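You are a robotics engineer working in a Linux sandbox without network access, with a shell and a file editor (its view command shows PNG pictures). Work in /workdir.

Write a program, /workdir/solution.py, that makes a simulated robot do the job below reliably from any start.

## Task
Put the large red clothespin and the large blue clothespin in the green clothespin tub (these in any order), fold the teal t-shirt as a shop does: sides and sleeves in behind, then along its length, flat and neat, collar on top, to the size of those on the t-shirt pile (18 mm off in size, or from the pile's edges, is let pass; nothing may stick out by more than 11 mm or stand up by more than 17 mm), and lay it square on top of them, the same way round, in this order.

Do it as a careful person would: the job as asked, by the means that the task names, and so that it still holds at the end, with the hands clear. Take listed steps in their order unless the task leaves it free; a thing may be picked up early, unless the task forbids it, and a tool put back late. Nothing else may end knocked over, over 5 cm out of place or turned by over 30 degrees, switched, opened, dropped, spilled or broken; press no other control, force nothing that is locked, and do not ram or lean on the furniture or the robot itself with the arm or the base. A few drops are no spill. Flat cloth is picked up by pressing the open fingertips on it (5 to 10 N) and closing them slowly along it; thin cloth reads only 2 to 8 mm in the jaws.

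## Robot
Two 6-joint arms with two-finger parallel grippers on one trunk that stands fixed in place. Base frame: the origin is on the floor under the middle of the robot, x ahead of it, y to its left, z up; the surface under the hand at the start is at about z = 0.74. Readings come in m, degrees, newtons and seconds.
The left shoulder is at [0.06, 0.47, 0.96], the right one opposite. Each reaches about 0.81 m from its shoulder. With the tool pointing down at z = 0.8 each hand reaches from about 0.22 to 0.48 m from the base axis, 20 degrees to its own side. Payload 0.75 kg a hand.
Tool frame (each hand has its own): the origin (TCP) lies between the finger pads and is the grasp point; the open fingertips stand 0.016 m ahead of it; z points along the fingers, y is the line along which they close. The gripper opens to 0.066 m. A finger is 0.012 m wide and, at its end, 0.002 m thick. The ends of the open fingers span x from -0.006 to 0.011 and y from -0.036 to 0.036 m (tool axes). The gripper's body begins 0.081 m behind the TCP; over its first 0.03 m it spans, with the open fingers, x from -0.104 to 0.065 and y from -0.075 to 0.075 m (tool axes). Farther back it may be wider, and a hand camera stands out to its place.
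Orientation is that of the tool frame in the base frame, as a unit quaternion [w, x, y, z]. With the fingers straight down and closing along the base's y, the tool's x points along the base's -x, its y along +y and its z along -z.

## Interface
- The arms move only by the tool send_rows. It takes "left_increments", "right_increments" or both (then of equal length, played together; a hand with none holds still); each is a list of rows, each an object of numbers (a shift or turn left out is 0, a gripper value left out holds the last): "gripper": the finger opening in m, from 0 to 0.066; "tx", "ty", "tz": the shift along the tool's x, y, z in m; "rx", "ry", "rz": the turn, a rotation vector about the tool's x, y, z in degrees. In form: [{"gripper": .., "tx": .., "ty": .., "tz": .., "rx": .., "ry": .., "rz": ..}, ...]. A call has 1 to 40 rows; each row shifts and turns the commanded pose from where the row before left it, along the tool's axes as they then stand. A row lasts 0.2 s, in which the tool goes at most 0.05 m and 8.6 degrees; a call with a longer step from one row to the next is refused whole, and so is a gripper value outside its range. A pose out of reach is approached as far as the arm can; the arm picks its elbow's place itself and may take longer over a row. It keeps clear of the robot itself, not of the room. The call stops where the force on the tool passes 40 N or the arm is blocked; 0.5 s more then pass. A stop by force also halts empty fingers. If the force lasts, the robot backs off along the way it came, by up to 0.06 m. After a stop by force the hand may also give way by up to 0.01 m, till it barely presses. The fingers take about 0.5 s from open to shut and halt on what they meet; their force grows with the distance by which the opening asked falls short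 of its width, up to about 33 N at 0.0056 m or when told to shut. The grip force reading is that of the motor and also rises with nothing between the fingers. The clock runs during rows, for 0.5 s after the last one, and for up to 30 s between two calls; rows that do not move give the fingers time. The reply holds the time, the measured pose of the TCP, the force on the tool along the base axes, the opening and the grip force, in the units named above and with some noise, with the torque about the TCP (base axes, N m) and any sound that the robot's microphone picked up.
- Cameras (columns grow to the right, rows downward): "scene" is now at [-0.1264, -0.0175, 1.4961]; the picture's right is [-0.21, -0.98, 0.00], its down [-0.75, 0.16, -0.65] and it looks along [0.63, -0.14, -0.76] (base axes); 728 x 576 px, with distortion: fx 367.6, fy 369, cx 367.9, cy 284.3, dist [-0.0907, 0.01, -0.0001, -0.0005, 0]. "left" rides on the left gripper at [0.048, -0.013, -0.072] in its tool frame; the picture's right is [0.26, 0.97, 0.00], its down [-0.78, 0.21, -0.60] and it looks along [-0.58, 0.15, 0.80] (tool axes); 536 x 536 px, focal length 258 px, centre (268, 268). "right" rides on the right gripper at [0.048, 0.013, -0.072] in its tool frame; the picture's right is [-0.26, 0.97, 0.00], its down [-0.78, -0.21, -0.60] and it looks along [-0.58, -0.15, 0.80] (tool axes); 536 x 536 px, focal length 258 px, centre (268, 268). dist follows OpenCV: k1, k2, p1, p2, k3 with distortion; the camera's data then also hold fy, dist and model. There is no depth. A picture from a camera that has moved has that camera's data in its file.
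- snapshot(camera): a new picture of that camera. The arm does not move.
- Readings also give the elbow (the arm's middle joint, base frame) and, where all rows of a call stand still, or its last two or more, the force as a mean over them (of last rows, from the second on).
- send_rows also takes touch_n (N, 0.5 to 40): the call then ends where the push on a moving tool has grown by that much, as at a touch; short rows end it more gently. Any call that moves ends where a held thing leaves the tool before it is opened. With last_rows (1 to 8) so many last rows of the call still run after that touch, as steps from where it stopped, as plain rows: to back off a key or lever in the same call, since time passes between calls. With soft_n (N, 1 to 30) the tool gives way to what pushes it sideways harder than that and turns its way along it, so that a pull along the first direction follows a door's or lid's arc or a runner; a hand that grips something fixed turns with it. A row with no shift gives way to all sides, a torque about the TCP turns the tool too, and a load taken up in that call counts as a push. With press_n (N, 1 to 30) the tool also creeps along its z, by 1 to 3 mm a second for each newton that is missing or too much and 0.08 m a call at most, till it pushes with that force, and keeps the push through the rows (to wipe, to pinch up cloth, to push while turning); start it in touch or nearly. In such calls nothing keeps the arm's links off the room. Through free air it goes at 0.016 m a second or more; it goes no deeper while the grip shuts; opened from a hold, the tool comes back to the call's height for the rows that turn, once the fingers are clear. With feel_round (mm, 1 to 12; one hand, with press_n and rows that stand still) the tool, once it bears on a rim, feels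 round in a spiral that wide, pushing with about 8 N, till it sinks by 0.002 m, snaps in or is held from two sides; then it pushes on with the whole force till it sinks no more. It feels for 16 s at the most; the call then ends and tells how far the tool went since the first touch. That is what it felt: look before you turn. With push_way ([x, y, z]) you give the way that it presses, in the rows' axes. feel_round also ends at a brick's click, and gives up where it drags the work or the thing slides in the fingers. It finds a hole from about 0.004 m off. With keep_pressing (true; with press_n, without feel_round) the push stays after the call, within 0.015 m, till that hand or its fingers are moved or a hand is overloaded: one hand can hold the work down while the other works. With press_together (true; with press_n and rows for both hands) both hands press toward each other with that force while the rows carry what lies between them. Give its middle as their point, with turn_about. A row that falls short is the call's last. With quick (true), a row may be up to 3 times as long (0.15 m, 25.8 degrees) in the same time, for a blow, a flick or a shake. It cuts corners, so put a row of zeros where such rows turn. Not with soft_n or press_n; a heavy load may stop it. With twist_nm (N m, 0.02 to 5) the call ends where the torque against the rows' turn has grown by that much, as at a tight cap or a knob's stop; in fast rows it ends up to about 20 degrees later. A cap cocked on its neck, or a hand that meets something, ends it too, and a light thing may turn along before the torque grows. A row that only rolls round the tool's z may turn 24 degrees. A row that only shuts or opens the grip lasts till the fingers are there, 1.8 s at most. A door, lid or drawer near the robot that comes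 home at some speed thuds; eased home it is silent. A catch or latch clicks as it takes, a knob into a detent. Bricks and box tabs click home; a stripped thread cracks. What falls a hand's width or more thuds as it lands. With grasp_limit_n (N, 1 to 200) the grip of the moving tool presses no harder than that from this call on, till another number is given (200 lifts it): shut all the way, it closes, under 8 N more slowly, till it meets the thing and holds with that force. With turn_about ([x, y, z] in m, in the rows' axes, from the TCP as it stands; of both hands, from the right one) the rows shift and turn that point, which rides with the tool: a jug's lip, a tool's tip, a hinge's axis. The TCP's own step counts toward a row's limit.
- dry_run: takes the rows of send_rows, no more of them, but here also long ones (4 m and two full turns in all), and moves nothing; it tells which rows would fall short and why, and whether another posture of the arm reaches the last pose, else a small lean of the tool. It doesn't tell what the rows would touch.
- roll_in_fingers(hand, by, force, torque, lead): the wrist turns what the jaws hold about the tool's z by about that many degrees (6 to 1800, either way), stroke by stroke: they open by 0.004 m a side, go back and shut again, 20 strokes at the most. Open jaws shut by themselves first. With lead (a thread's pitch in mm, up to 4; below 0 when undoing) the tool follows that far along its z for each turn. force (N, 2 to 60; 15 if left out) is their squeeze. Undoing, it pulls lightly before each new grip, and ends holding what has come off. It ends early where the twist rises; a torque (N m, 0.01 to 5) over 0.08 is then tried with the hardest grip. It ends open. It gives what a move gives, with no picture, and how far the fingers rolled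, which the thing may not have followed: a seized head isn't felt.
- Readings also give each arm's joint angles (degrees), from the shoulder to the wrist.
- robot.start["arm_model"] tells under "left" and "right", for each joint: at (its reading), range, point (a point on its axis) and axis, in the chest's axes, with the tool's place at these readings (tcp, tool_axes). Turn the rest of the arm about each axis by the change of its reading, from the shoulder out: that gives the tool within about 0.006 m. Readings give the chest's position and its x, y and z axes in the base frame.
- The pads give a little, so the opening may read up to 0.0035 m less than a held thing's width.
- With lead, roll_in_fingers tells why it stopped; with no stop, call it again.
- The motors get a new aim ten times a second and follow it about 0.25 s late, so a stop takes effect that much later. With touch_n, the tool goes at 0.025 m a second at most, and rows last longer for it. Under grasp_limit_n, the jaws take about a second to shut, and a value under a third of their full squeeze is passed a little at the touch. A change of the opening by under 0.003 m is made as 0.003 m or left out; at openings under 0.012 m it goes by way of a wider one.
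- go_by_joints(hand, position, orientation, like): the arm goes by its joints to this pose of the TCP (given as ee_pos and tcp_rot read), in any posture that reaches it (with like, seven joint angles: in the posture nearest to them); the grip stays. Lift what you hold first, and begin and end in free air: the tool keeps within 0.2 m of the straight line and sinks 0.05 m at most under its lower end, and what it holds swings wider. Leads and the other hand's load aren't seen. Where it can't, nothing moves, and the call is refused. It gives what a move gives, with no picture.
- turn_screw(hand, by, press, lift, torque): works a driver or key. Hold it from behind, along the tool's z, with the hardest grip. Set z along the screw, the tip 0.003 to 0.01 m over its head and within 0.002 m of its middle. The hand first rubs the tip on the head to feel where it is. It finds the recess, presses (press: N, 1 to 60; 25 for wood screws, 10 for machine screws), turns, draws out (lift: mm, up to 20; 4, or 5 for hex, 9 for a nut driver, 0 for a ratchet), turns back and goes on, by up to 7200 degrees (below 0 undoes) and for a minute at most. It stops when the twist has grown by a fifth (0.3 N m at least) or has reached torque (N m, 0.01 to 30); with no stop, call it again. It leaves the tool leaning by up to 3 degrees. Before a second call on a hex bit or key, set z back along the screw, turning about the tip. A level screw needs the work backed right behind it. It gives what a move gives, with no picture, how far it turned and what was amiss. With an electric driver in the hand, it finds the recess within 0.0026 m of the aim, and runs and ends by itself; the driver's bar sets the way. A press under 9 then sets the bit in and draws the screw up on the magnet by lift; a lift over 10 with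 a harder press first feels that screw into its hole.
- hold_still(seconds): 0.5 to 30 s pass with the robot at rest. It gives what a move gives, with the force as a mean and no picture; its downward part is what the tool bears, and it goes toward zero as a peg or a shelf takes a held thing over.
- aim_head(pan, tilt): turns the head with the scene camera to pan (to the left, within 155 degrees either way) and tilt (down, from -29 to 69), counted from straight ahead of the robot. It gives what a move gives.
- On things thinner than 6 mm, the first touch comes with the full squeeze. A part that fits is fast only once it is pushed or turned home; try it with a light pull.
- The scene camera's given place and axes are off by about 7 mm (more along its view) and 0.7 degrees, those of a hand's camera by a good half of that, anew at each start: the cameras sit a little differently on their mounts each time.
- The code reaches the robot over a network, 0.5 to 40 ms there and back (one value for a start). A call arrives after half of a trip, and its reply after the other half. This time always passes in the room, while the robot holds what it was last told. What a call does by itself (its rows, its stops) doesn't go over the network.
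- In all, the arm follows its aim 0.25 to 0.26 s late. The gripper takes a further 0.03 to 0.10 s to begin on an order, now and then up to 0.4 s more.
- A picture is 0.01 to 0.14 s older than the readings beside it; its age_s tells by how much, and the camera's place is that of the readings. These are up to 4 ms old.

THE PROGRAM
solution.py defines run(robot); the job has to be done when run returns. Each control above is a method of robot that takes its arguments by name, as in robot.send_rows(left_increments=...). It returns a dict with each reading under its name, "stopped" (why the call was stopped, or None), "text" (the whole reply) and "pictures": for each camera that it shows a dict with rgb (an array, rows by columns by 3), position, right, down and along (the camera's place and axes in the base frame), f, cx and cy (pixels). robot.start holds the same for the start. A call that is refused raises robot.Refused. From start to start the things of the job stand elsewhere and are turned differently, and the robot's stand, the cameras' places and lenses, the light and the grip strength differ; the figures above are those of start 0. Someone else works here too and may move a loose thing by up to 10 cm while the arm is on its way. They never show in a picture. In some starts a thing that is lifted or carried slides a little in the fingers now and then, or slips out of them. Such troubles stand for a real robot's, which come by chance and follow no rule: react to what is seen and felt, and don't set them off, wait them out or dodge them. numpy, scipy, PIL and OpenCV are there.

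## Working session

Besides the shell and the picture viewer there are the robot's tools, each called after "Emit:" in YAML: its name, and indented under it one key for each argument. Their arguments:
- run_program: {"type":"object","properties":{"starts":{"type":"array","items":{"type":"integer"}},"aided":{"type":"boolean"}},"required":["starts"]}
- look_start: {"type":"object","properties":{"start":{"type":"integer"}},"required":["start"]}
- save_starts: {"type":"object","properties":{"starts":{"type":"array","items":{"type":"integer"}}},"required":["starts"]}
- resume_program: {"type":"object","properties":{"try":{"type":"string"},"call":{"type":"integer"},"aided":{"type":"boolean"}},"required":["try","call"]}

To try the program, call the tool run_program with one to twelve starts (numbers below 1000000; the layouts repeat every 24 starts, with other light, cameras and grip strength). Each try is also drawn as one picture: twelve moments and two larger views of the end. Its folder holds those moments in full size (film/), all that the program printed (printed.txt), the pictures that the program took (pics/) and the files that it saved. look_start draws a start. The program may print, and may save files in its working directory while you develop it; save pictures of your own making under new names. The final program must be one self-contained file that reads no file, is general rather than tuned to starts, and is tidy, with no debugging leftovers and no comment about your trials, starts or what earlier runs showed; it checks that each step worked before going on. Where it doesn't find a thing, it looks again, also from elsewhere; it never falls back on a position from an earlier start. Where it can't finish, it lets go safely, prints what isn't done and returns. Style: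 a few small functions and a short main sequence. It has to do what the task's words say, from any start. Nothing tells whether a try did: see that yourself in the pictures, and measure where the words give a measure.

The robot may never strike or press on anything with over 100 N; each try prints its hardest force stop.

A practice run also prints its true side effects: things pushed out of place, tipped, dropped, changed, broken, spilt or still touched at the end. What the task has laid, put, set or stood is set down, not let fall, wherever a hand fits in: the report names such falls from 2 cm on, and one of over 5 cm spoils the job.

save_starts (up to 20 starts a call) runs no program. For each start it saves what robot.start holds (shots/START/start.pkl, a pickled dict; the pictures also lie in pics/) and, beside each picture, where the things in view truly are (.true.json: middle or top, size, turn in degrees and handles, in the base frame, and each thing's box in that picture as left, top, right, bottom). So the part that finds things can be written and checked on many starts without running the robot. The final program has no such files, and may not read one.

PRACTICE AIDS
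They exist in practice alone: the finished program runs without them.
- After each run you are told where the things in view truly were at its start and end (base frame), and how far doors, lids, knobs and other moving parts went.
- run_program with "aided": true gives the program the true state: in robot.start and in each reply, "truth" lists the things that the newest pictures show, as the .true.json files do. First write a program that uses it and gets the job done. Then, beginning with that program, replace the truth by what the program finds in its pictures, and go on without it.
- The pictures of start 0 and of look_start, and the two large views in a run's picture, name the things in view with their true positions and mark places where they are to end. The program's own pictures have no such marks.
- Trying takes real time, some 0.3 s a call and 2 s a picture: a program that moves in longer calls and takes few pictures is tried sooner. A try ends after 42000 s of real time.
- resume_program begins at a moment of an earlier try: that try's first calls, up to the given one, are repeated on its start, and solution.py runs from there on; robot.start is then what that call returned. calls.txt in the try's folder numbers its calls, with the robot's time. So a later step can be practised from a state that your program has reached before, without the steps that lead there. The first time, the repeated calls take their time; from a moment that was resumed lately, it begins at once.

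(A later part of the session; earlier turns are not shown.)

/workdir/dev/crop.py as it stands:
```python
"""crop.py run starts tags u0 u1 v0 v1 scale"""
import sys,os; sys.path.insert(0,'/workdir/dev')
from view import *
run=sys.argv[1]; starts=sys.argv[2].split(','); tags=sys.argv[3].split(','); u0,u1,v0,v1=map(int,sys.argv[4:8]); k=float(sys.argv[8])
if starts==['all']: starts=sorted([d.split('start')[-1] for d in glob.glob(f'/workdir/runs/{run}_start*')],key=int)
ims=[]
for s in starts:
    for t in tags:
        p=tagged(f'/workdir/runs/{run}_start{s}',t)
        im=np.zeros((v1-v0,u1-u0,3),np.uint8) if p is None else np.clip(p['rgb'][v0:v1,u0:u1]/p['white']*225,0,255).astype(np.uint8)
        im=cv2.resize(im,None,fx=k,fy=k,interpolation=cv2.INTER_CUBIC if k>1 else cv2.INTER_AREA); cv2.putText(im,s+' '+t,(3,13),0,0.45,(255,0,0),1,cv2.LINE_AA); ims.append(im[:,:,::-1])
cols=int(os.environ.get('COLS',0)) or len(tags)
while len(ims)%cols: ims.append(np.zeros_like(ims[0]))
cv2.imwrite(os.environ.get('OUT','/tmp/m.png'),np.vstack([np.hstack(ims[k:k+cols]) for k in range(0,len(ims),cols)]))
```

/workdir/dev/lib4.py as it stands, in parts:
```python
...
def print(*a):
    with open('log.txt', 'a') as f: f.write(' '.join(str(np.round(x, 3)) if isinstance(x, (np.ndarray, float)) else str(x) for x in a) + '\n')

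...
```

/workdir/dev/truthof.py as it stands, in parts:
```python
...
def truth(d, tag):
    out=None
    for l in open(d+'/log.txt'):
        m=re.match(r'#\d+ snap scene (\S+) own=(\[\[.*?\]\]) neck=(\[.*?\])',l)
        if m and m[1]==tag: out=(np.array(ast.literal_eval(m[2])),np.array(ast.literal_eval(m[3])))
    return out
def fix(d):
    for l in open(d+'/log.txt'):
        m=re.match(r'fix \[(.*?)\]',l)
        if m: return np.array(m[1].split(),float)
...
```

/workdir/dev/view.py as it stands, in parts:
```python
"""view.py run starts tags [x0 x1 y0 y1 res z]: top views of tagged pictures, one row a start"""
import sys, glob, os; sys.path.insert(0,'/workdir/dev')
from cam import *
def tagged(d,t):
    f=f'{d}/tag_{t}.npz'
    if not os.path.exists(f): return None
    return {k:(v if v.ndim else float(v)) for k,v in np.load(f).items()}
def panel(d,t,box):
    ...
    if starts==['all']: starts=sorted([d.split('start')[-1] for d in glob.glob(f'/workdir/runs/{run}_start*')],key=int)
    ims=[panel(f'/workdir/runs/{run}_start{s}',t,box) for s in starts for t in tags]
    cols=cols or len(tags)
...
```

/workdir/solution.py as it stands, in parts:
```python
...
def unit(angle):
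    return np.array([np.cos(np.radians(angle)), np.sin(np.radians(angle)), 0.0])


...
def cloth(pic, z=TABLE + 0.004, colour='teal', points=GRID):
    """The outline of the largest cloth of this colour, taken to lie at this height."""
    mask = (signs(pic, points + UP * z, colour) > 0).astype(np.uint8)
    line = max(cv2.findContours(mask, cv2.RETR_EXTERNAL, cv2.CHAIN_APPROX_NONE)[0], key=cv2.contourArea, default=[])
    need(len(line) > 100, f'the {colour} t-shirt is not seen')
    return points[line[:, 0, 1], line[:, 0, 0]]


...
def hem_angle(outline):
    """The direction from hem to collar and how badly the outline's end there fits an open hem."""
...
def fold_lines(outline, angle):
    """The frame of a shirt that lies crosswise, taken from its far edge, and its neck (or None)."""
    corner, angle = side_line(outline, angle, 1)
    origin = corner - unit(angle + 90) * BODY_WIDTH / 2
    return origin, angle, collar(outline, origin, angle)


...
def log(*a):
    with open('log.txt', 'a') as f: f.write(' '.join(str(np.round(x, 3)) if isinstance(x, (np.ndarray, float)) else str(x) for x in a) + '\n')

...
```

View /tmp/m.png

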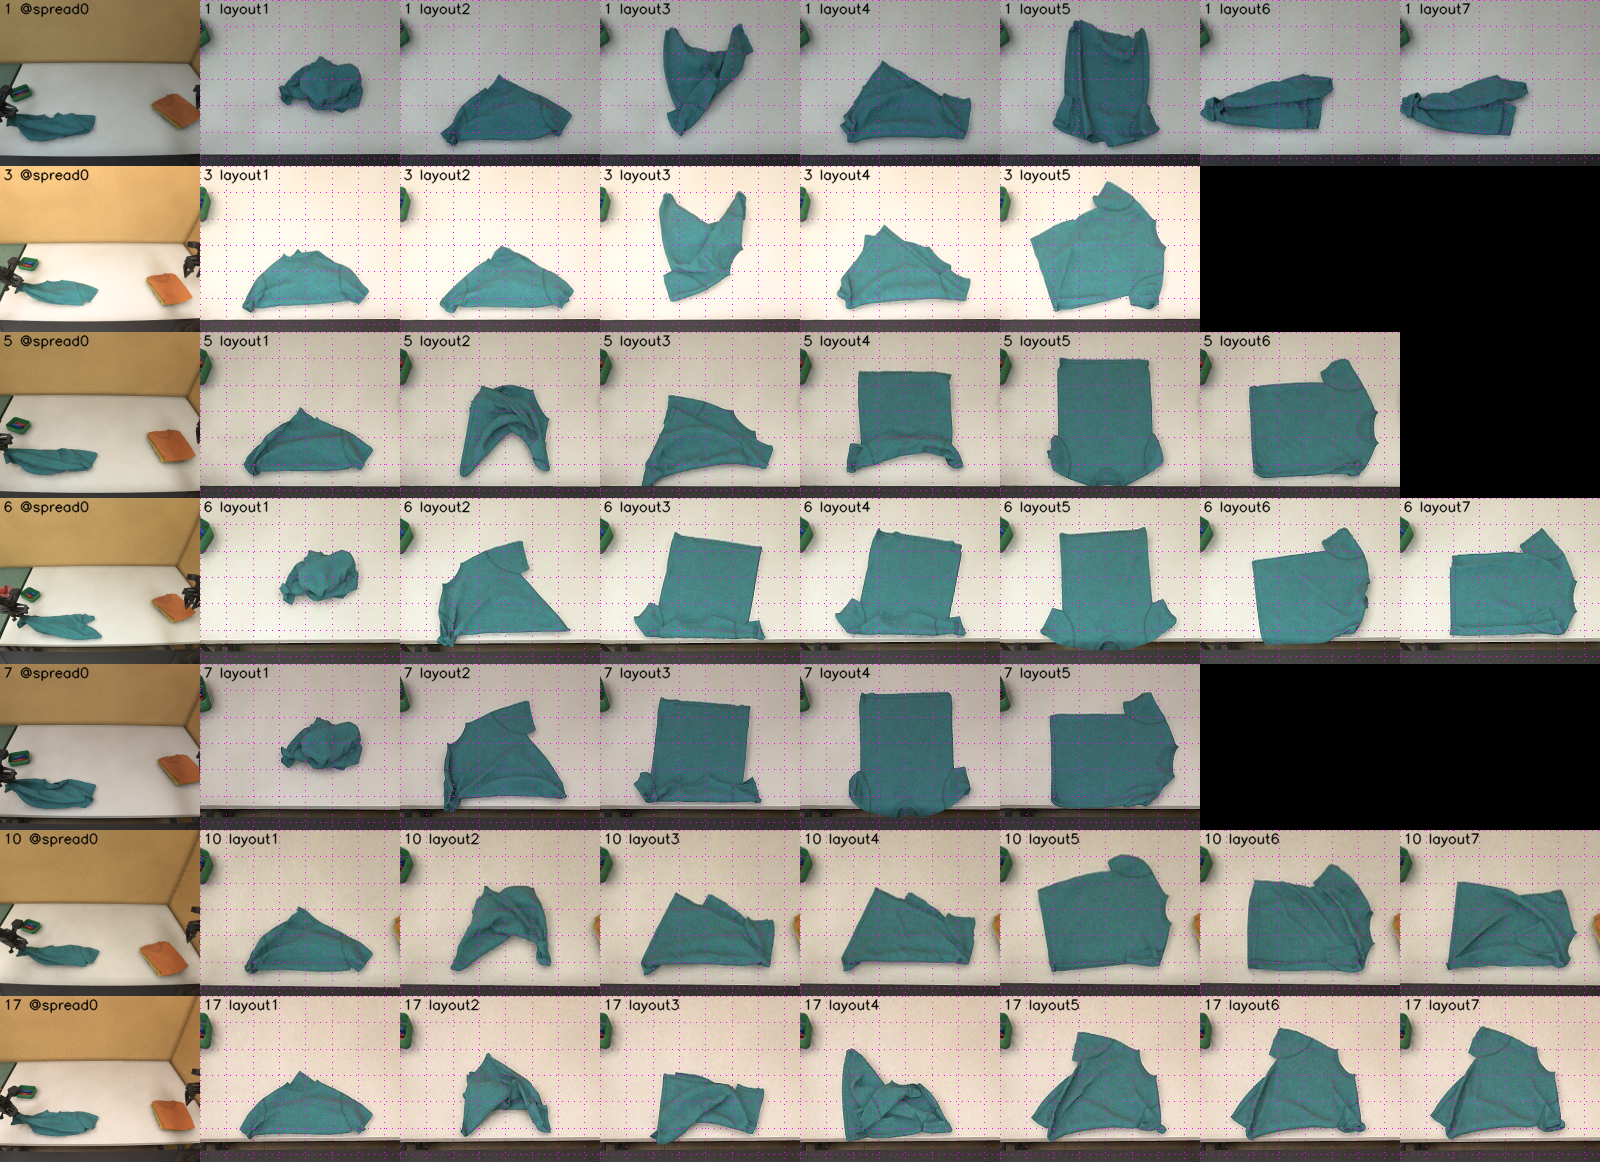

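```bash
cd /workdir && OUT=/tmp/m1.png COLS=6 python3 dev/crop.py 023 0,4,15,16,1,3,5,6,7,10,17 spread0 200 560 150 400 0.7; for s in 0 16 1 3 5 10; do echo == $s; awk '/>> spread/{f=1} /layout1/{print; exit} f' runs/023_start$s/log.txt | cut -c1-200; done
```

```text
== 0
>> spread [{'left': 0.514, 'near': 0.285, 'y': 0.0}, 'pic', '[..]']
>> pinch ['pic', {'left': [0.509, -0.045, 0.0]}, {'left': -23.514}]
#41 t=58.1 r=106 l [ 0.502 -0.04   0.782] [-24  31 -14] err=[ 0  1 -1] F=[-8.3, 14.0, 4.2] w=0.041
#42 snap left spreadL0 
<< offset [0.004, 0.005, -0.0]
#43 t=60.2 r=189 l [ 0.507 -0.046  0.762] [-23  33 -15] err=[ 0 -9 13] F=[-7.6, 8.4, 7.4] w=0.005
<< pinch {'left': [0.513, -0.041, 0.0]}
#44 t=67.1 r=359 l [0.378 0.375 0.861] [-23  19  -6] err=[-2 -5  1] F=[-0.2, -1.5, 3.0] w=0.0049
#45 snap scene spread0 own=[[0.395, -0.027, 0.744], [0.401, 0.193, 0.741], [0.373, 0.378, 0.839], [0.439, -0.057, 0.746]] neck=[0.448, 0.206, 0.741] open=0.34 top=0.878  [-0.006  0.006  0.   ]
>> pinch ['pic', {'right': [0.377, -0.022, 0.0]}]
#46 t=70.5 r=411 r [ 0.378 -0.022  0.782] [54  0  0] err=[ 0 -1  2] F=[-5.9, -8.8, 2.3] w=0.042
#47 snap right spreadR0 
<< offset [-0.001, -0.004, -0.0]
#48 t=73.0 r=454 r [ 0.383 -0.018  0.758] [54  1  1] err=[ 5  6 12] F=[-3.0, -4.4, 11.7] w=0.0055
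<< pinch {'right': [0.377, -0.025, 0.0]}
#49 t=81.2 r=585 l [0.281 0.199 0.769] [-22   0  -1] err=[ 3 -3  1] F=[3.6, -3.0, 0.0] w=0.0049
#49 t=81.2 r=585 r [ 0.294 -0.201  0.766] [56  0  0] err=[ 2  2 -3] F=[6.3, 4.4, -4.3] w=0.003
#50 t=82.1 r=597 l [0.28  0.2   0.769] [-22   0   0] err=[ 2 -2 -2] F=[3.3, -3.1, -5.1] w=0.0346
#50 t=82.1 r=597 r [ 0.293 -0.201  0.767] [56  0  0] err=[ 1  1 -4] F=[3.9, 3.7, -5.5] w=0.0347
#51 t=84.6 r=608 l [0.327 0.498 0.995] [ 0 -1 -1] err=[-3 -2 -5] F=[-2.8, -0.7, -3.4] w=0.0346
#51 t=84.6 r=608 r [ 0.327 -0.497  0.992] [ 0 -1  1] err=[-3  3 -8] F=[-2.1, 1.2, -4.1] w=0.0347
#52 snap scene layout1 own=[[0.583, -0.131, 0.742], [0.539, 0.209, 0.752], [0.274, 0.227, 0.741], [0.343, -0.242, 0.741]] neck=[0.443, 0.026, 0.747] open=0.62 top=0.775  [-0.007  0.005  0.   ]
== 16
>> spread [{'left': 0.57, 'near': 0.285, 'y': 0.0}, 'pic', '[..]']
>> pinch ['pic', {'left': [0.492, 0.005, 0.0]}, {'left': -2.585}]
#41 t=61.8 r=105 l [0.488 0.008 0.786] [ -3   9 -10] err=[-4  0  1] F=[-10.5, 11.2, 2.6] w=0.0406
#42 snap left spreadL0 
<< offset [-0.006, -0.002, -0.0]
#43 t=63.7 r=175 l [0.491 0.001 0.759] [ -3  10 -11] err=[ 3 -5 12] F=[-2.6, 2.7, 6.8] w=0.0075
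<< pinch {'left': [0.488, 0.003, 0.0]}
#44 t=70.5 r=341 l [0.378 0.376 0.864] [-2 19 -6] err=[-2 -4  4] F=[0.2, -0.6, 3.0] w=0.0038
#45 snap scene spread0 own=[[0.42, -0.012, 0.742], [0.391, 0.169, 0.742], [0.36, 0.381, 0.848], [0.461, -0.045, 0.741]] neck=[0.439, 0.195, 0.742] open=0.29 top=0.877  [ 0.016 -0.007  0.   ]
>> pinch ['pic', {'right': [0.412, -0.023, 0.0]}]
#46 t=74.0 r=399 r [ 0.416 -0.02   0.786] [51  0  0] err=[2 1 6] F=[0.3, -0.6, 2.8] w=0.042
#47 snap right spreadR0 
<< offset [-0.004, 0.007, -0.0]
#48 t=76.0 r=434 r [ 0.415 -0.011  0.757] [52  1  1] err=[ 6  4 11] F=[4.4, 5.5, 9.7] w=0.0052
<< pinch {'right': [0.407, -0.017, 0.0]}
#49 t=84.1 r=561 l [0.28  0.197 0.768] [-3  0  0] err=[ 2 -1  0] F=[4.7, -2.7, -1.5] w=0.0038
#49 t=84.1 r=561 r [ 0.294 -0.197  0.767] [51  0  0] err=[ 2  1 -1] F=[4.3, 4.0, -3.8] w=0.0032
#50 t=85.0 r=575 l [0.279 0.197 0.768] [-3  0  0] err=[ 1 -1 -3] F=[3.1, -5.2, -5.3] w=0.0348
#50 t=85.0 r=575 r [ 0.294 -0.197  0.769] [51  0  0] err=[ 2  1 -2] F=[5.5, 3.9, -5.0] w=0.0351
#51 t=87.6 r=587 l [0.325 0.497 0.994] [ 0  0 -1] err=[-5 -3 -5] F=[-4.3, -0.6, -2.7] w=0.0348
#51 t=87.6 r=587 r [ 0.325 -0.498  0.994] [ 0 -1  1] err=[-5  2 -6] F=[-1.3, 1.3, -3.6] w=0.0351
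#52 snap scene layout1 own=[[0.592, -0.136, 0.742], [0.548, 0.193, 0.753], [0.263, 0.221, 0.751], [0.35, -0.241, 0.741]] neck=[0.451, 0.024, 0.749] open=0.61 top=0.772  [ 0.014 -0.005  0.   ]
== 1
>> spread [{'left': 0.53, 'near': 0.285, 'y': 0.0}, 'pic', '[..]']
>> pinch ['pic', {'right': [0.469, -0.095, 0.0]}]
#41 t=57.6 r=106 r [ 0.472 -0.092  0.784] [42  0  0] err=[2 2 4] F=[-0.7, -0.3, 3.5] w=0.0415
#42 snap right spreadR0 
<< offset [-0.004, 0.007, -0.0]
#43 t=59.7 r=194 r [ 0.474 -0.084  0.759] [42  1  1] err=[ 9  3 13] F=[-5.6, -5.4, 10.9] w=0.0041
<< pinch {'right': [0.464, -0.089, 0.0]}
#44 t=61.8 r=288 r [0.452 0.076 0.773] [43 15 20] err=[ 2 -4 -2] F=[-10.8, -15.7, 2.5] w=0.0041
#45 t=62.7 r=305 r [0.453 0.078 0.776] [43 15 21] err=[ 3 -2 -2] F=[-11.4, -16.8, 2.8] w=0.035
#46 t=66.4 r=329 r [ 0.324 -0.495  0.99 ] [ 0 -1  1] err=[ -6   5 -10] F=[-0.7, 0.2, -4.4] w=0.035
#47 snap scene layout1 own=[[0.484, -0.103, 0.742], [0.412, -0.116, 0.741], [0.433, 0.092, 0.741], [0.53, -0.119, 0.746]] neck=[0.532, -0.085, 0.742] open=0.24 top=0.817  [-0.022 -0.006  0.   ]
== 3
>> spread [{'left': 0.522, 'near': 0.285, 'y': 0.0}, 'pic', '[..]']
>> pinch ['pic', {'left': [0.325, -0.043, 0.0]}, {'left': -20.309}]
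#42 t=63.3 r=109 l [ 0.326 -0.038  0.775] [-20   0   1] err=[-1  6 -5] F=[-1.4, 3.3, 1.7] w=0.0409
#43 snap left spreadL0 
<< offset [-0.002, 0.003, -0.0]
#44 t=65.4 r=198 l [ 0.324 -0.048  0.756] [-20   0  -1] err=[-1 -4  9] F=[-3.1, 6.2, 12.9] w=0.0043
<< pinch {'left': [0.323, -0.043, 0.0]}
#45 t=72.3 r=359 l [0.377 0.381 0.862] [-20  19  -5] err=[-3  1  2] F=[1.0, -0.9, 3.2] w=0.0041
#46 snap scene spread0 own=[[0.424, -0.041, 0.741], [0.433, 0.167, 0.742], [0.371, 0.402, 0.835], [0.433, -0.06, 0.744]] neck=[0.5, 0.208, 0.742] open=0.37 top=0.876  [0.012 0.    0.   ]
>> pinch ['pic', {'right': [0.38, -0.026, 0.0]}]
#47 t=75.8 r=420 r [ 0.382 -0.024  0.785] [54  0  0] err=[1 1 5] F=[-2.7, -2.8, 2.4] w=0.0437
#48 snap right spreadR0 
<< offset [-0.001, 0.002, -0.0]
#49 t=77.8 r=460 r [ 0.385 -0.019  0.758] [54  1  1] err=[ 5  4 12] F=[-3.1, -5.1, 8.5] w=0.0062
<< pinch {'right': [0.379, -0.024, 0.0]}
#50 t=86.0 r=595 l [0.276 0.205 0.764] [-19   0   1] err=[-2  4 -4] F=[4.4, -3.7, -2.6] w=0.0041
#50 t=86.0 r=595 r [ 0.294 -0.2    0.768] [56  0  0] err=[2 1 0] F=[3.4, 4.6, -4.1] w=0.0036
#51 t=86.9 r=608 l [0.274 0.206 0.764] [-19  -1   1] err=[-4  5 -7] F=[4.1, -5.4, -5.7] w=0.0347
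#51 t=86.9 r=608 r [ 0.294 -0.201  0.769] [55  0  0] err=[ 2  1 -2] F=[4.8, 2.2, -4.6] w=0.0347
#52 t=89.5 r=620 l [0.322 0.499 0.995] [ 0 -1  0] err=[-8 -1 -5] F=[-4.0, -1.2, -3.4] w=0.0347
#52 t=89.5 r=620 r [ 0.325 -0.498  0.994] [ 0 -1  1] err=[-5  2 -6] F=[-1.3, 0.2, -3.0] w=0.0347
#53 snap scene layout1 own=[[0.334, -0.197, 0.742], [0.449, 0.011, 0.742], [0.277, 0.235, 0.751], [0.333, -0.236, 0.741]] neck=[0.44, 0.021, 0.762] open=0.39 top=0.782  [0.012 0.001 0.   ]
== 5
>> spread [{'left': 0.59, 'near': 0.285, 'y': 0.0}, 'pic', '[..]']
>> pinch ['pic', {'left': [0.453, -0.05, 0.0]}, {'left': -2.566}]
#41 t=59.4 r=103 l [ 0.455 -0.044  0.787] [ -3  12 -14] err=[3 2 1] F=[-1.7, 4.1, 1.8] w=0.0411
#42 snap left spreadL0 
<< offset [-0.007, -0.002, -0.0]
#43 t=61.4 r=178 l [ 0.45  -0.051  0.76 ] [ -3  13 -16] err=[ 7 -2 12] F=[-0.4, -0.1, 8.3] w=0.0055
<< pinch {'left': [0.444, -0.053, 0.0]}
#44 t=68.3 r=402 l [0.383 0.378 0.868] [-2 20 -6] err=[ 3 -2  8] F=[1.0, -0.9, 3.7] w=0.0031
#45 snap scene spread0 own=[[0.368, -0.038, 0.742], [0.391, 0.199, 0.741], [0.362, 0.392, 0.821], [0.454, -0.055, 0.748]] neck=[0.414, 0.189, 0.747] open=0.32 top=0.876  [-0.006 -0.01   0.   ]
>> pinch ['pic', {'right': [0.372, -0.02, 0.0]}]
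#46 t=71.8 r=541 r [ 0.375 -0.018  0.784] [55  0  0] err=[1 0 4] F=[-4.8, -8.3, 2.2] w=0.042
#47 snap right spreadR0 
<< offset [0.001, 0.001, -0.0]
#48 t=74.3 r=657 r [ 0.376 -0.012  0.76 ] [55  1  1] err=[ 2  5 14] F=[-6.4, -8.5, 9.5] w=0.0075
<< pinch {'right': [0.373, -0.019, 0.0]}
#49 t=82.5 r=875 l [0.283 0.199 0.769] [-1  0  0] err=[5 0 1] F=[5.1, -3.8, -1.0] w=0.0031
#49 t=82.5 r=875 r [ 0.293 -0.197  0.767] [57  0  0] err=[ 1  2 -1] F=[5.7, 5.4, -4.6] w=0.0066
#50 t=83.4 r=896 l [0.281 0.202 0.768] [0 0 1] err=[ 3  3 -3] F=[2.4, -3.9, -5.7] w=0.035
#50 t=83.4 r=896 r [ 0.292 -0.198  0.769] [57  0  0] err=[ 1  1 -2] F=[4.8, 4.5, -6.0] w=0.0352
#51 t=86.0 r=906 l [0.327 0.498 0.997] [0 0 0] err=[-3 -2 -3] F=[-4.3, -0.8, -4.1] w=0.035
#51 t=86.0 r=906 r [ 0.326 -0.498  0.992] [ 0 -1  1] err=[-4  2 -7] F=[-2.0, 0.7, -3.3] w=0.0352
#52 snap scene layout1 own=[[0.292, -0.221, 0.749], [0.502, 0.023, 0.751], [0.288, 0.231, 0.757], [0.36, -0.247, 0.751]] neck=[0.444, 0.014, 0.749] open=0.39 top=0.781  [-0.006 -0.01   0.   ]
== 10
>> spread [{'left': 0.674, 'near': 0.285, 'y': 0.0}, 'pic', '[..]']
>> pinch ['pic', {'left': [0.427, 0.166, 0.0]}, {'left': -11.045}]
#41 t=63.7 r=114 l [0.431 0.168 0.78 ] [-11   0   1] err=[2 1 0] F=[-5.7, 4.6, 2.2] w=0.0408
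#42 snap left spreadL0 
<< offset [-0.001, 0.003, -0.0]
#43 t=65.8 r=204 l [0.433 0.16  0.761] [-12   2  -1] err=[ 7 -8 15] F=[-2.4, 0.0, 16.3] w=0.0044
<< pinch {'left': [0.424, 0.168, 0.0]}
#44 t=72.8 r=368 l [0.384 0.379 0.864] [-11  20  -6] err=[ 5 -1  4] F=[0.8, -1.5, 3.2] w=0.0041
#45 snap scene spread0 own=[[0.392, -0.038, 0.742], [0.412, 0.164, 0.741], [0.372, 0.4, 0.825], [0.455, -0.06, 0.743]] neck=[0.475, 0.181, 0.743] open=0.32 top=0.876  [0.003 0.004 0.   ]
>> pinch ['pic', {'right': [0.381, -0.033, 0.0]}]
#46 t=76.2 r=414 r [ 0.383 -0.031  0.783] [53  0  0] err=[0 0 3] F=[-5.2, -7.5, 1.5] w=0.0422
#47 snap right spreadR0 
<< offset [0.008, 0.005, -0.0]
#48 t=78.2 r=446 r [ 0.391 -0.019  0.759] [54  0  1] err=[ 1  7 13] F=[-6.5, -7.4, 10.3] w=0.0085
<< pinch {'right': [0.389, -0.028, 0.0]}
#49 t=86.3 r=576 l [0.284 0.208 0.766] [-10   0   1] err=[ 6  4 -2] F=[5.3, -4.6, -3.0] w=0.0041
#49 t=86.3 r=576 r [ 0.295 -0.201  0.768] [54  0  0] err=[3 2 0] F=[6.0, 5.7, -3.9] w=0.0075
#50 t=87.3 r=592 l [0.283 0.209 0.766] [-10   0   1] err=[ 5  6 -5] F=[5.5, -3.6, -4.4] w=0.0347
#50 t=87.3 r=592 r [ 0.293 -0.202  0.769] [54 -1  0] err=[ 1  1 -2] F=[3.0, 2.6, -5.0] w=0.0354
#51 t=89.9 r=610 l [0.329 0.501 0.998] [0 0 0] err=[-1  1 -2] F=[-4.0, -1.9, -2.8] w=0.0347
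#51 t=89.9 r=610 r [ 0.326 -0.496  0.99 ] [ 0 -1  1] err=[ -4   4 -10] F=[-0.7, 2.8, -4.3] w=0.0354
#52 snap scene layout1 own=[[0.296, -0.214, 0.747], [0.504, 0.028, 0.747], [0.285, 0.23, 0.749], [0.35, -0.244, 0.742]] neck=[0.446, 0.018, 0.747] open=0.4 top=0.782  [0.005 0.005 0.   ]
```

```bash
cd /workdir && cat > dev/trailview.py <<'EOF'
import sys,re,glob; sys.path[:0]=['/workdir','/workdir/dev']
from view import *
ims=[]
for run,tag in (('023','spread0'),('020','stretch')):
  for s in (0,4,15,16,1,3,5,6,7,10,17,23):
    d=f'/workdir/runs/{run}_start{s}'; p=tagged(d,tag)
    if p is None: continue
    box=(0.27,0.57,-0.14,0.2,0.0014,0.745); im=np.ascontiguousarray(panel(d,tag,box))
    L=open(d+'/log.txt').read().split('\n'); i=[k for k,l in enumerate(L) if 'snap' in l and tag in l and 'own=' in l][0]
    own=eval(re.search(r'own=(\[\[.*?\]\])',L[i])[1])
    px=lambda q:(int((box[3]-q[1])/box[4]),int((box[1]-q[0])/box[4]))
    for n,q in zip(('H2','H1','S1','S2'),own): cv2.circle(im,px(q),2,(0,0,255),-1); cv2.putText(im,n,px(q),0,0.35,(0,0,255))
    g=[l for l in L[i:i+12] if re.match(r'#\d+ t=\S+ r=\d+ r ',l)][1]; q=[float(x) for x in re.search(r'\[(.*?)\]',g)[1].split()]
    cv2.drawMarker(im,px(q),(0,255,255),0,8); cv2.putText(im,run+' '+g.split('w=')[1][:6],(3,28),0,0.45,(0,0,0))
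    ims.append(im)
while len(ims)%6: ims.append(ims[0]*0)
cv2.imwrite('/tmp/m.png',np.vstack([np.hstack(ims[k:k+6]) for k in range(0,len(ims),6)]))
EOF
python3 dev/trailview.py; grep -n -A22 "^def open_by_sleeves" runs/020_start0/solution.py; for s in 0 1 3 4 5 6 7 10 15 16 17 23; do grep 'lay1' runs/020_start$s/log.txt | grep -o 'open=[0-9.]*'; done | tr '\n' ' '
```

```text
271:def open_by_sleeves(A, bite=0.04):
272-    A.snap(tag='heap')
273-    a, b, s = 'left', 'right', -1
274-    p = toward(at(A.truth['own_corners'][2], 0.76), A.truth['centre'], 0.010)
275-    pinch(A, {a: reach(a, p, least=10)}, bite)
276-    A.play({a: reach(a, [0.45, -0.05 * s, 1.0], least=30), b: pose_at([0.42, 0.30 * s, 0.96], -75 * s, 30)}, {a: reach(a, [0.42, -0.03 * s, 1.38], least=70), b: pose_at([0.45, 0.15 * s, 0.90], -90 * s, 80), b + '_grip': 0.066}, dict(rows=3))
277-    for k in range(3):
278-        A.snap(tag='hang'); A.snap(b, 'hangb')
279-        p = np.array(A.truth['own_corners'][3]) + [0, 0.012 * k, 0.008 * k]
280-        A.play({b: p + [0, 0.05 * s, -0.02]}, {b: p + [0, -0.008 * s, -0.02]}, {b: p + [0, -0.008 * s, 0.02], 'step': 0.02}, {b: p + [0, -0.008 * s, 0.023], b + '_grip': 0.0}, dict(rows=2))
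281-        if A.width(b) > 0.0008: break
282-        A.play({b: pose_at([0.45, 0.15 * s, 0.90], -90 * s, 80), b + '_grip': 0.066})
283-    d = np.linalg.norm((A.pose('left') - A.pose('right'))[:3]); print('d', d)
284-    v = np.array([0, 0.7 * s, -0.7]) * (d / 2 - 0.03); m = np.array([0.48, 0, 1.19])
285-    A.play({b: pose_at(m + v, -70 * s, 55), a: reach(a, m - v, least=60)}, both(0.68, d / 2, 1.17), dict(rows=1))
286-    A.snap(tag='stretch')
287-    A.play(both(0.58, d / 2, 1.03, 20), both(0.44, d / 2, 0.87), both(0.29, d / 2, 0.785))
288-    let_go(A, 0.04)
289-    return A.snap(tag='lay1')
290-
291-def open_by_hem(A, bite=0.04, y=0.0, end=0.665):
292-    for k in range(2):
293-        hem = sorted(A.truth['own_corners'][:2], key=lambda p: -p[1])
open=0.64 open=0.66 open=0.63 open=0.61 open=0.66 open=0.64 open=0.63 open=0.67 open=0.64 open=0.65 open=0.67 open=0.66 
```

View /tmp/m.png

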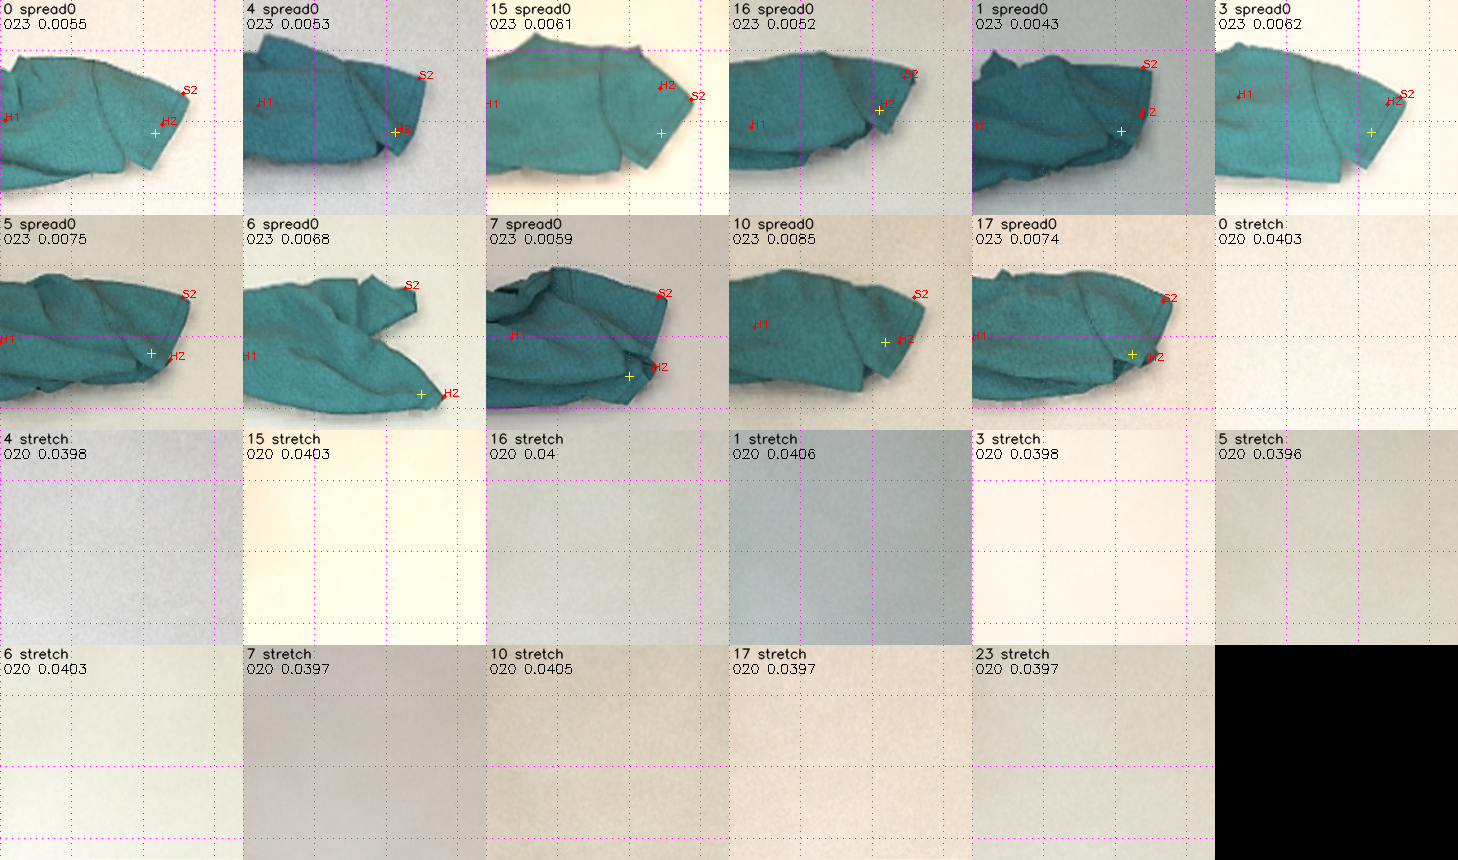

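```bash
mkdir -p /workdir/model && cd /workdir/model && cat > jit.py <<'EOF'
"""A tiny expression compiler: 4-float vectors and integers, over one arena of numpy arrays."""
import ctypes, mmap, struct, numpy as np
from contextlib import contextmanager
ARENA = np.zeros(1 << 26, np.uint8); TOP = [(-ARENA.ctypes.data) % 64]
code = bytearray(); freeV = list(range(32)); freeI = [0, 1, 2, 3, 5, 6, 8, 9, 10, 11, 12, 13, 14, 15]; consts = {}
class Arr:
    def __init__(s, shape, dtype=np.float32):
        n = int(np.prod(shape)) * 4; s.off = TOP[0]; TOP[0] += (n + 63) // 64 * 64
        s.a = ARENA[s.off:s.off + n].view(dtype).reshape(shape)
    def v(s, i=None, d=0): r = V(); evex(0x10, r.r, 0, (i, s.off + d)); return r
    def f(s, i=None, d=0): r = V(); evex(0x18, r.r, 0, (i, s.off + d), 2, 1); return r
    def i(s, i=None, d=0): r = I(); gpr(0x8B, r.r, (i, s.off + d)); return r
    def put(s, i, x, d=0): evex(0x11, x.r, 0, (i, s.off + d)) if isinstance(x, V) else gpr(0x89, x.r, (i, s.off + d))
    def add(s, i, x): s.put(i, x + s.v(i))
def modrm(reg, rm):
    if isinstance(rm, int): return bytes([0xC0 | (reg & 7) << 3 | rm & 7])
    return bytes([0x84 | (reg & 7) << 3, ((rm[0].r & 7) if rm[0] else 4) << 3 | 7]) + struct.pack('<i', rm[1])
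def xb(rm): return (rm >> 4 & 1, rm >> 3 & 1) if isinstance(rm, int) else (rm[0].r >> 3 if rm[0] else 0, 0)
def evex(op, reg, v, rm, mm=1, pp=0):
    x, b = xb(rm)
    code.extend(bytes([0x62, (~((reg >> 3 & 1) << 7 | x << 6 | b << 5 | (reg >> 4) << 4) & 0xF0) | mm, (~v & 15) << 3 | 4 | pp, (~(v >> 4) & 1) << 3, op]) + modrm(reg, rm))
def gpr(op, reg, rm):
    x, b = xb(rm); code.extend(bytes([0x40 | (reg >> 3) << 2 | x << 1 | b, op]) + modrm(reg, rm))
def operand(x):
    if isinstance(x, V): return x.r
    x = x if isinstance(x, tuple) else (float(x),) * 4
    if x not in consts: consts[x] = Arr(4); consts[x].a[:] = x
    return None, consts[x].off
def K(x): r = V(); evex(0x10, r.r, 0, operand(x)); return r
class V:
    def __init__(s): s.r = freeV.pop()
    def __del__(s): freeV.append(s.r)
    def op(s, op, o): r = V(); evex(op, r.r, s.r, operand(o)); return r
    def __add__(s, o): return s.op(0x58, o)
    def __mul__(s, o): return s.op(0x59, o)
    def __sub__(s, o): return s.op(0x5C, o)
    def __truediv__(s, o): return s.op(0x5E, o)
    def __rsub__(s, o): return K(o) - s
    def __rtruediv__(s, o): return K(o) / s
    __radd__, __rmul__ = __add__, __mul__
    def __neg__(s): return s * -1
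    def min(s, o): return s.op(0x5D, o)
    def max(s, o): return s.op(0x5F, o)
    def sqrt(s): r = V(); evex(0x51, r.r, 0, s.r); return r
    def rsqrt(s): r = V(); evex(0x4E, r.r, 0, s.r, 2, 1); return r
    def perm(s, k): r = V(); evex(0x04, r.r, 0, s.r, 3, 1); code.append(k); return r
    def lane(s, k): return s.perm(k * 0x55)
    def dot(s, o): m = s * o; m = m + m.perm(0xB1); return m + m.perm(0x4E)
    def set(s, o): evex(0x10, s.r, 0, operand(o))
    def __lt__(s, o): evex(0x2E, s.r, 0, operand(o)); return 0x83
    def __gt__(s, o): evex(0x2E, s.r, 0, operand(o)); return 0x86
class I:
    def __init__(s, k=None):
        s.r = freeI.pop()
        if isinstance(k, I): gpr(0x8B, s.r, k.r)
        elif k is not None: gpr(0xC7, 0, s.r); code.extend(struct.pack('<i', k))
    def __del__(s): freeI.append(s.r)
    def alu(s, n, o):
        if isinstance(o, I): gpr(n * 8 + 3, s.r, o.r)
        else: gpr(0x81, n, s.r); code.extend(struct.pack('<i', o))
        return s
    def __iadd__(s, o): return s.alu(0, o)
    def __add__(s, o): return I(s).alu(0, o)
    def __and__(s, o): return I(s).alu(4, o)
    def __mul__(s, k): r = I(); gpr(0x69, r.r, s.r); code.extend(struct.pack('<i', k)); return r
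    def __lt__(s, o): s.alu(7, o); return 0x8D
@contextmanager
def If(skip):
    code.extend(bytes([0x0F, skip, 0, 0, 0, 0])); at = len(code)
    yield
    code[at - 4:at] = struct.pack('<i', len(code) - at)
@contextmanager
def For(i, end, step):
    top = len(code)
    with If(i < end):
        yield i
        i += step
        code.extend(b'\xE9' + struct.pack('<i', top - len(code) - 5))
def kernel(body):
    code.clear(); code.extend(bytes.fromhex('53554154415541564157')); body(); code.extend(bytes.fromhex('415f415e415d415c5d5bc3'))
    m = mmap.mmap(-1, len(code) + 64, prot=7); m.write(bytes(code))
    f = ctypes.CFUNCTYPE(None, ctypes.c_void_p)(ctypes.addressof(ctypes.c_char.from_buffer(m))); base = ARENA.ctypes.data
    return lambda keep=m: f(base)
EOF
cat > /tmp/tj.py <<'EOF'
import sys; sys.path.insert(0,'/workdir/model')
from jit import *
A=Arr((10,4)); B=Arr((10,4)); N=Arr(1,np.int32); A.a[:,:3]=np.random.rand(10,3); N.a[0]=160
@kernel
def k():
    with For(I(0),N.i(),16) as i:
        a=A.v(i); l=a.dot(a).sqrt()
        with If(l>0.9): B.put(i,a/l+(0,0,0,1.))
k(); print(np.c_[np.linalg.norm(A.a,axis=1),np.linalg.norm(B.a[:,:3],axis=1),B.a[:,3]])
EOF
python3 /tmp/tj.py; cd /workdir; cat > /tmp/o.py <<'EOF'
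import sys; sys.path[:0]=['/workdir','/workdir/dev']
from view import tagged
import solution as S, numpy as np, cv2
for s,t in ((7,'layout5'),(5,'layout6'),(16,'layout3'),(0,'layout3')):
    p=tagged(f'runs/023_start{s}',t); o=S.cloth(p); org,a,neck=S.fold_lines(o,S.hem_angle(o)[0])
    uv=np.c_[(o-org)@S.unit(a),(o-org)@S.unit(a+90)]
    print(s,np.round(cv2.approxPolyDP(uv.astype(np.float32),0.003,True)[:,0],3).tolist().__repr__().replace('000000','')[:0], [tuple(int(x*1000) for x in q) for q in cv2.approxPolyDP(uv.astype(np.float32),0.003,True)[:,0]])
EOF
python3 /tmp/o.py
```

```text
[[0.8340038  0.         0.        ]
 [1.0049857  1.         1.        ]
 [1.161396   1.         1.        ]
 [0.6280898  0.         0.        ]
 [1.205109   1.         1.        ]
 [0.45132893 0.         0.        ]
 [0.31628063 0.         0.        ]
 [0.826247   0.         0.        ]
 [0.95500064 1.         1.        ]
 [0.9449371  1.         1.        ]]
7  [(13, -169), (33, -177), (72, -181), (206, -179), (271, -172), (281, -178), (295, -178), (335, -168), (357, -176), (409, -136), (423, -106), (467, -65), (461, -40), (461, -6), (467, 22), (479, 50), (471, 56), (430, 165), (400, 209), (378, 253), (348, 249), (306, 221), (280, 219), (276, 215), (280, 183), (276, 171), (32, 174), (-1, 166), (-3, 130), (1, 64), (0, -153)]
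5  [(28, -173), (208, -182), (273, -177), (304, -184), (343, -185), (372, -197), (394, -195), (418, -173), (445, -133), (467, -91), (477, -82), (465, -38), (468, -1), (483, 37), (476, 44), (446, 127), (389, 242), (364, 248), (329, 238), (301, 213), (284, 204), (290, 175), (285, 164), (179, 172), (67, 174), (44, 169), (21, 173), (10, 168), (4, 118), (-1, -151)]
16  [(432, -134), (457, -76), (470, -57), (460, -26), (460, 0), (466, 31), (477, 56), (466, 69), (450, 110), (427, 149), (414, 180), (357, 258), (345, 260), (309, 230), (272, 211), (267, 201), (276, 180), (274, 170), (236, 175), (213, 170), (23, 173), (3, 164), (0, 99), (3, -109), (-1, -121), (0, -143), (9, -143), (32, -159), (69, -163), (222, -166), (268, -159), (275, -169), (289, -176), (323, -180), (377, -177), (392, -162), (413, -153)]
0  [(37, -160), (78, -172), (220, -174), (270, -170), (340, -177), (401, -167), (411, -162), (411, -152), (444, -121), (468, -76), (481, -64), (467, -20), (470, 25), (484, 53), (469, 75), (434, 163), (421, 183), (396, 208), (393, 226), (383, 239), (369, 247), (344, 248), (335, 225), (292, 200), (278, 175), (138, 171), (60, 174), (52, 170), (22, 171), (4, 164), (-1, 120), (0, -85), (7, -107)]
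```

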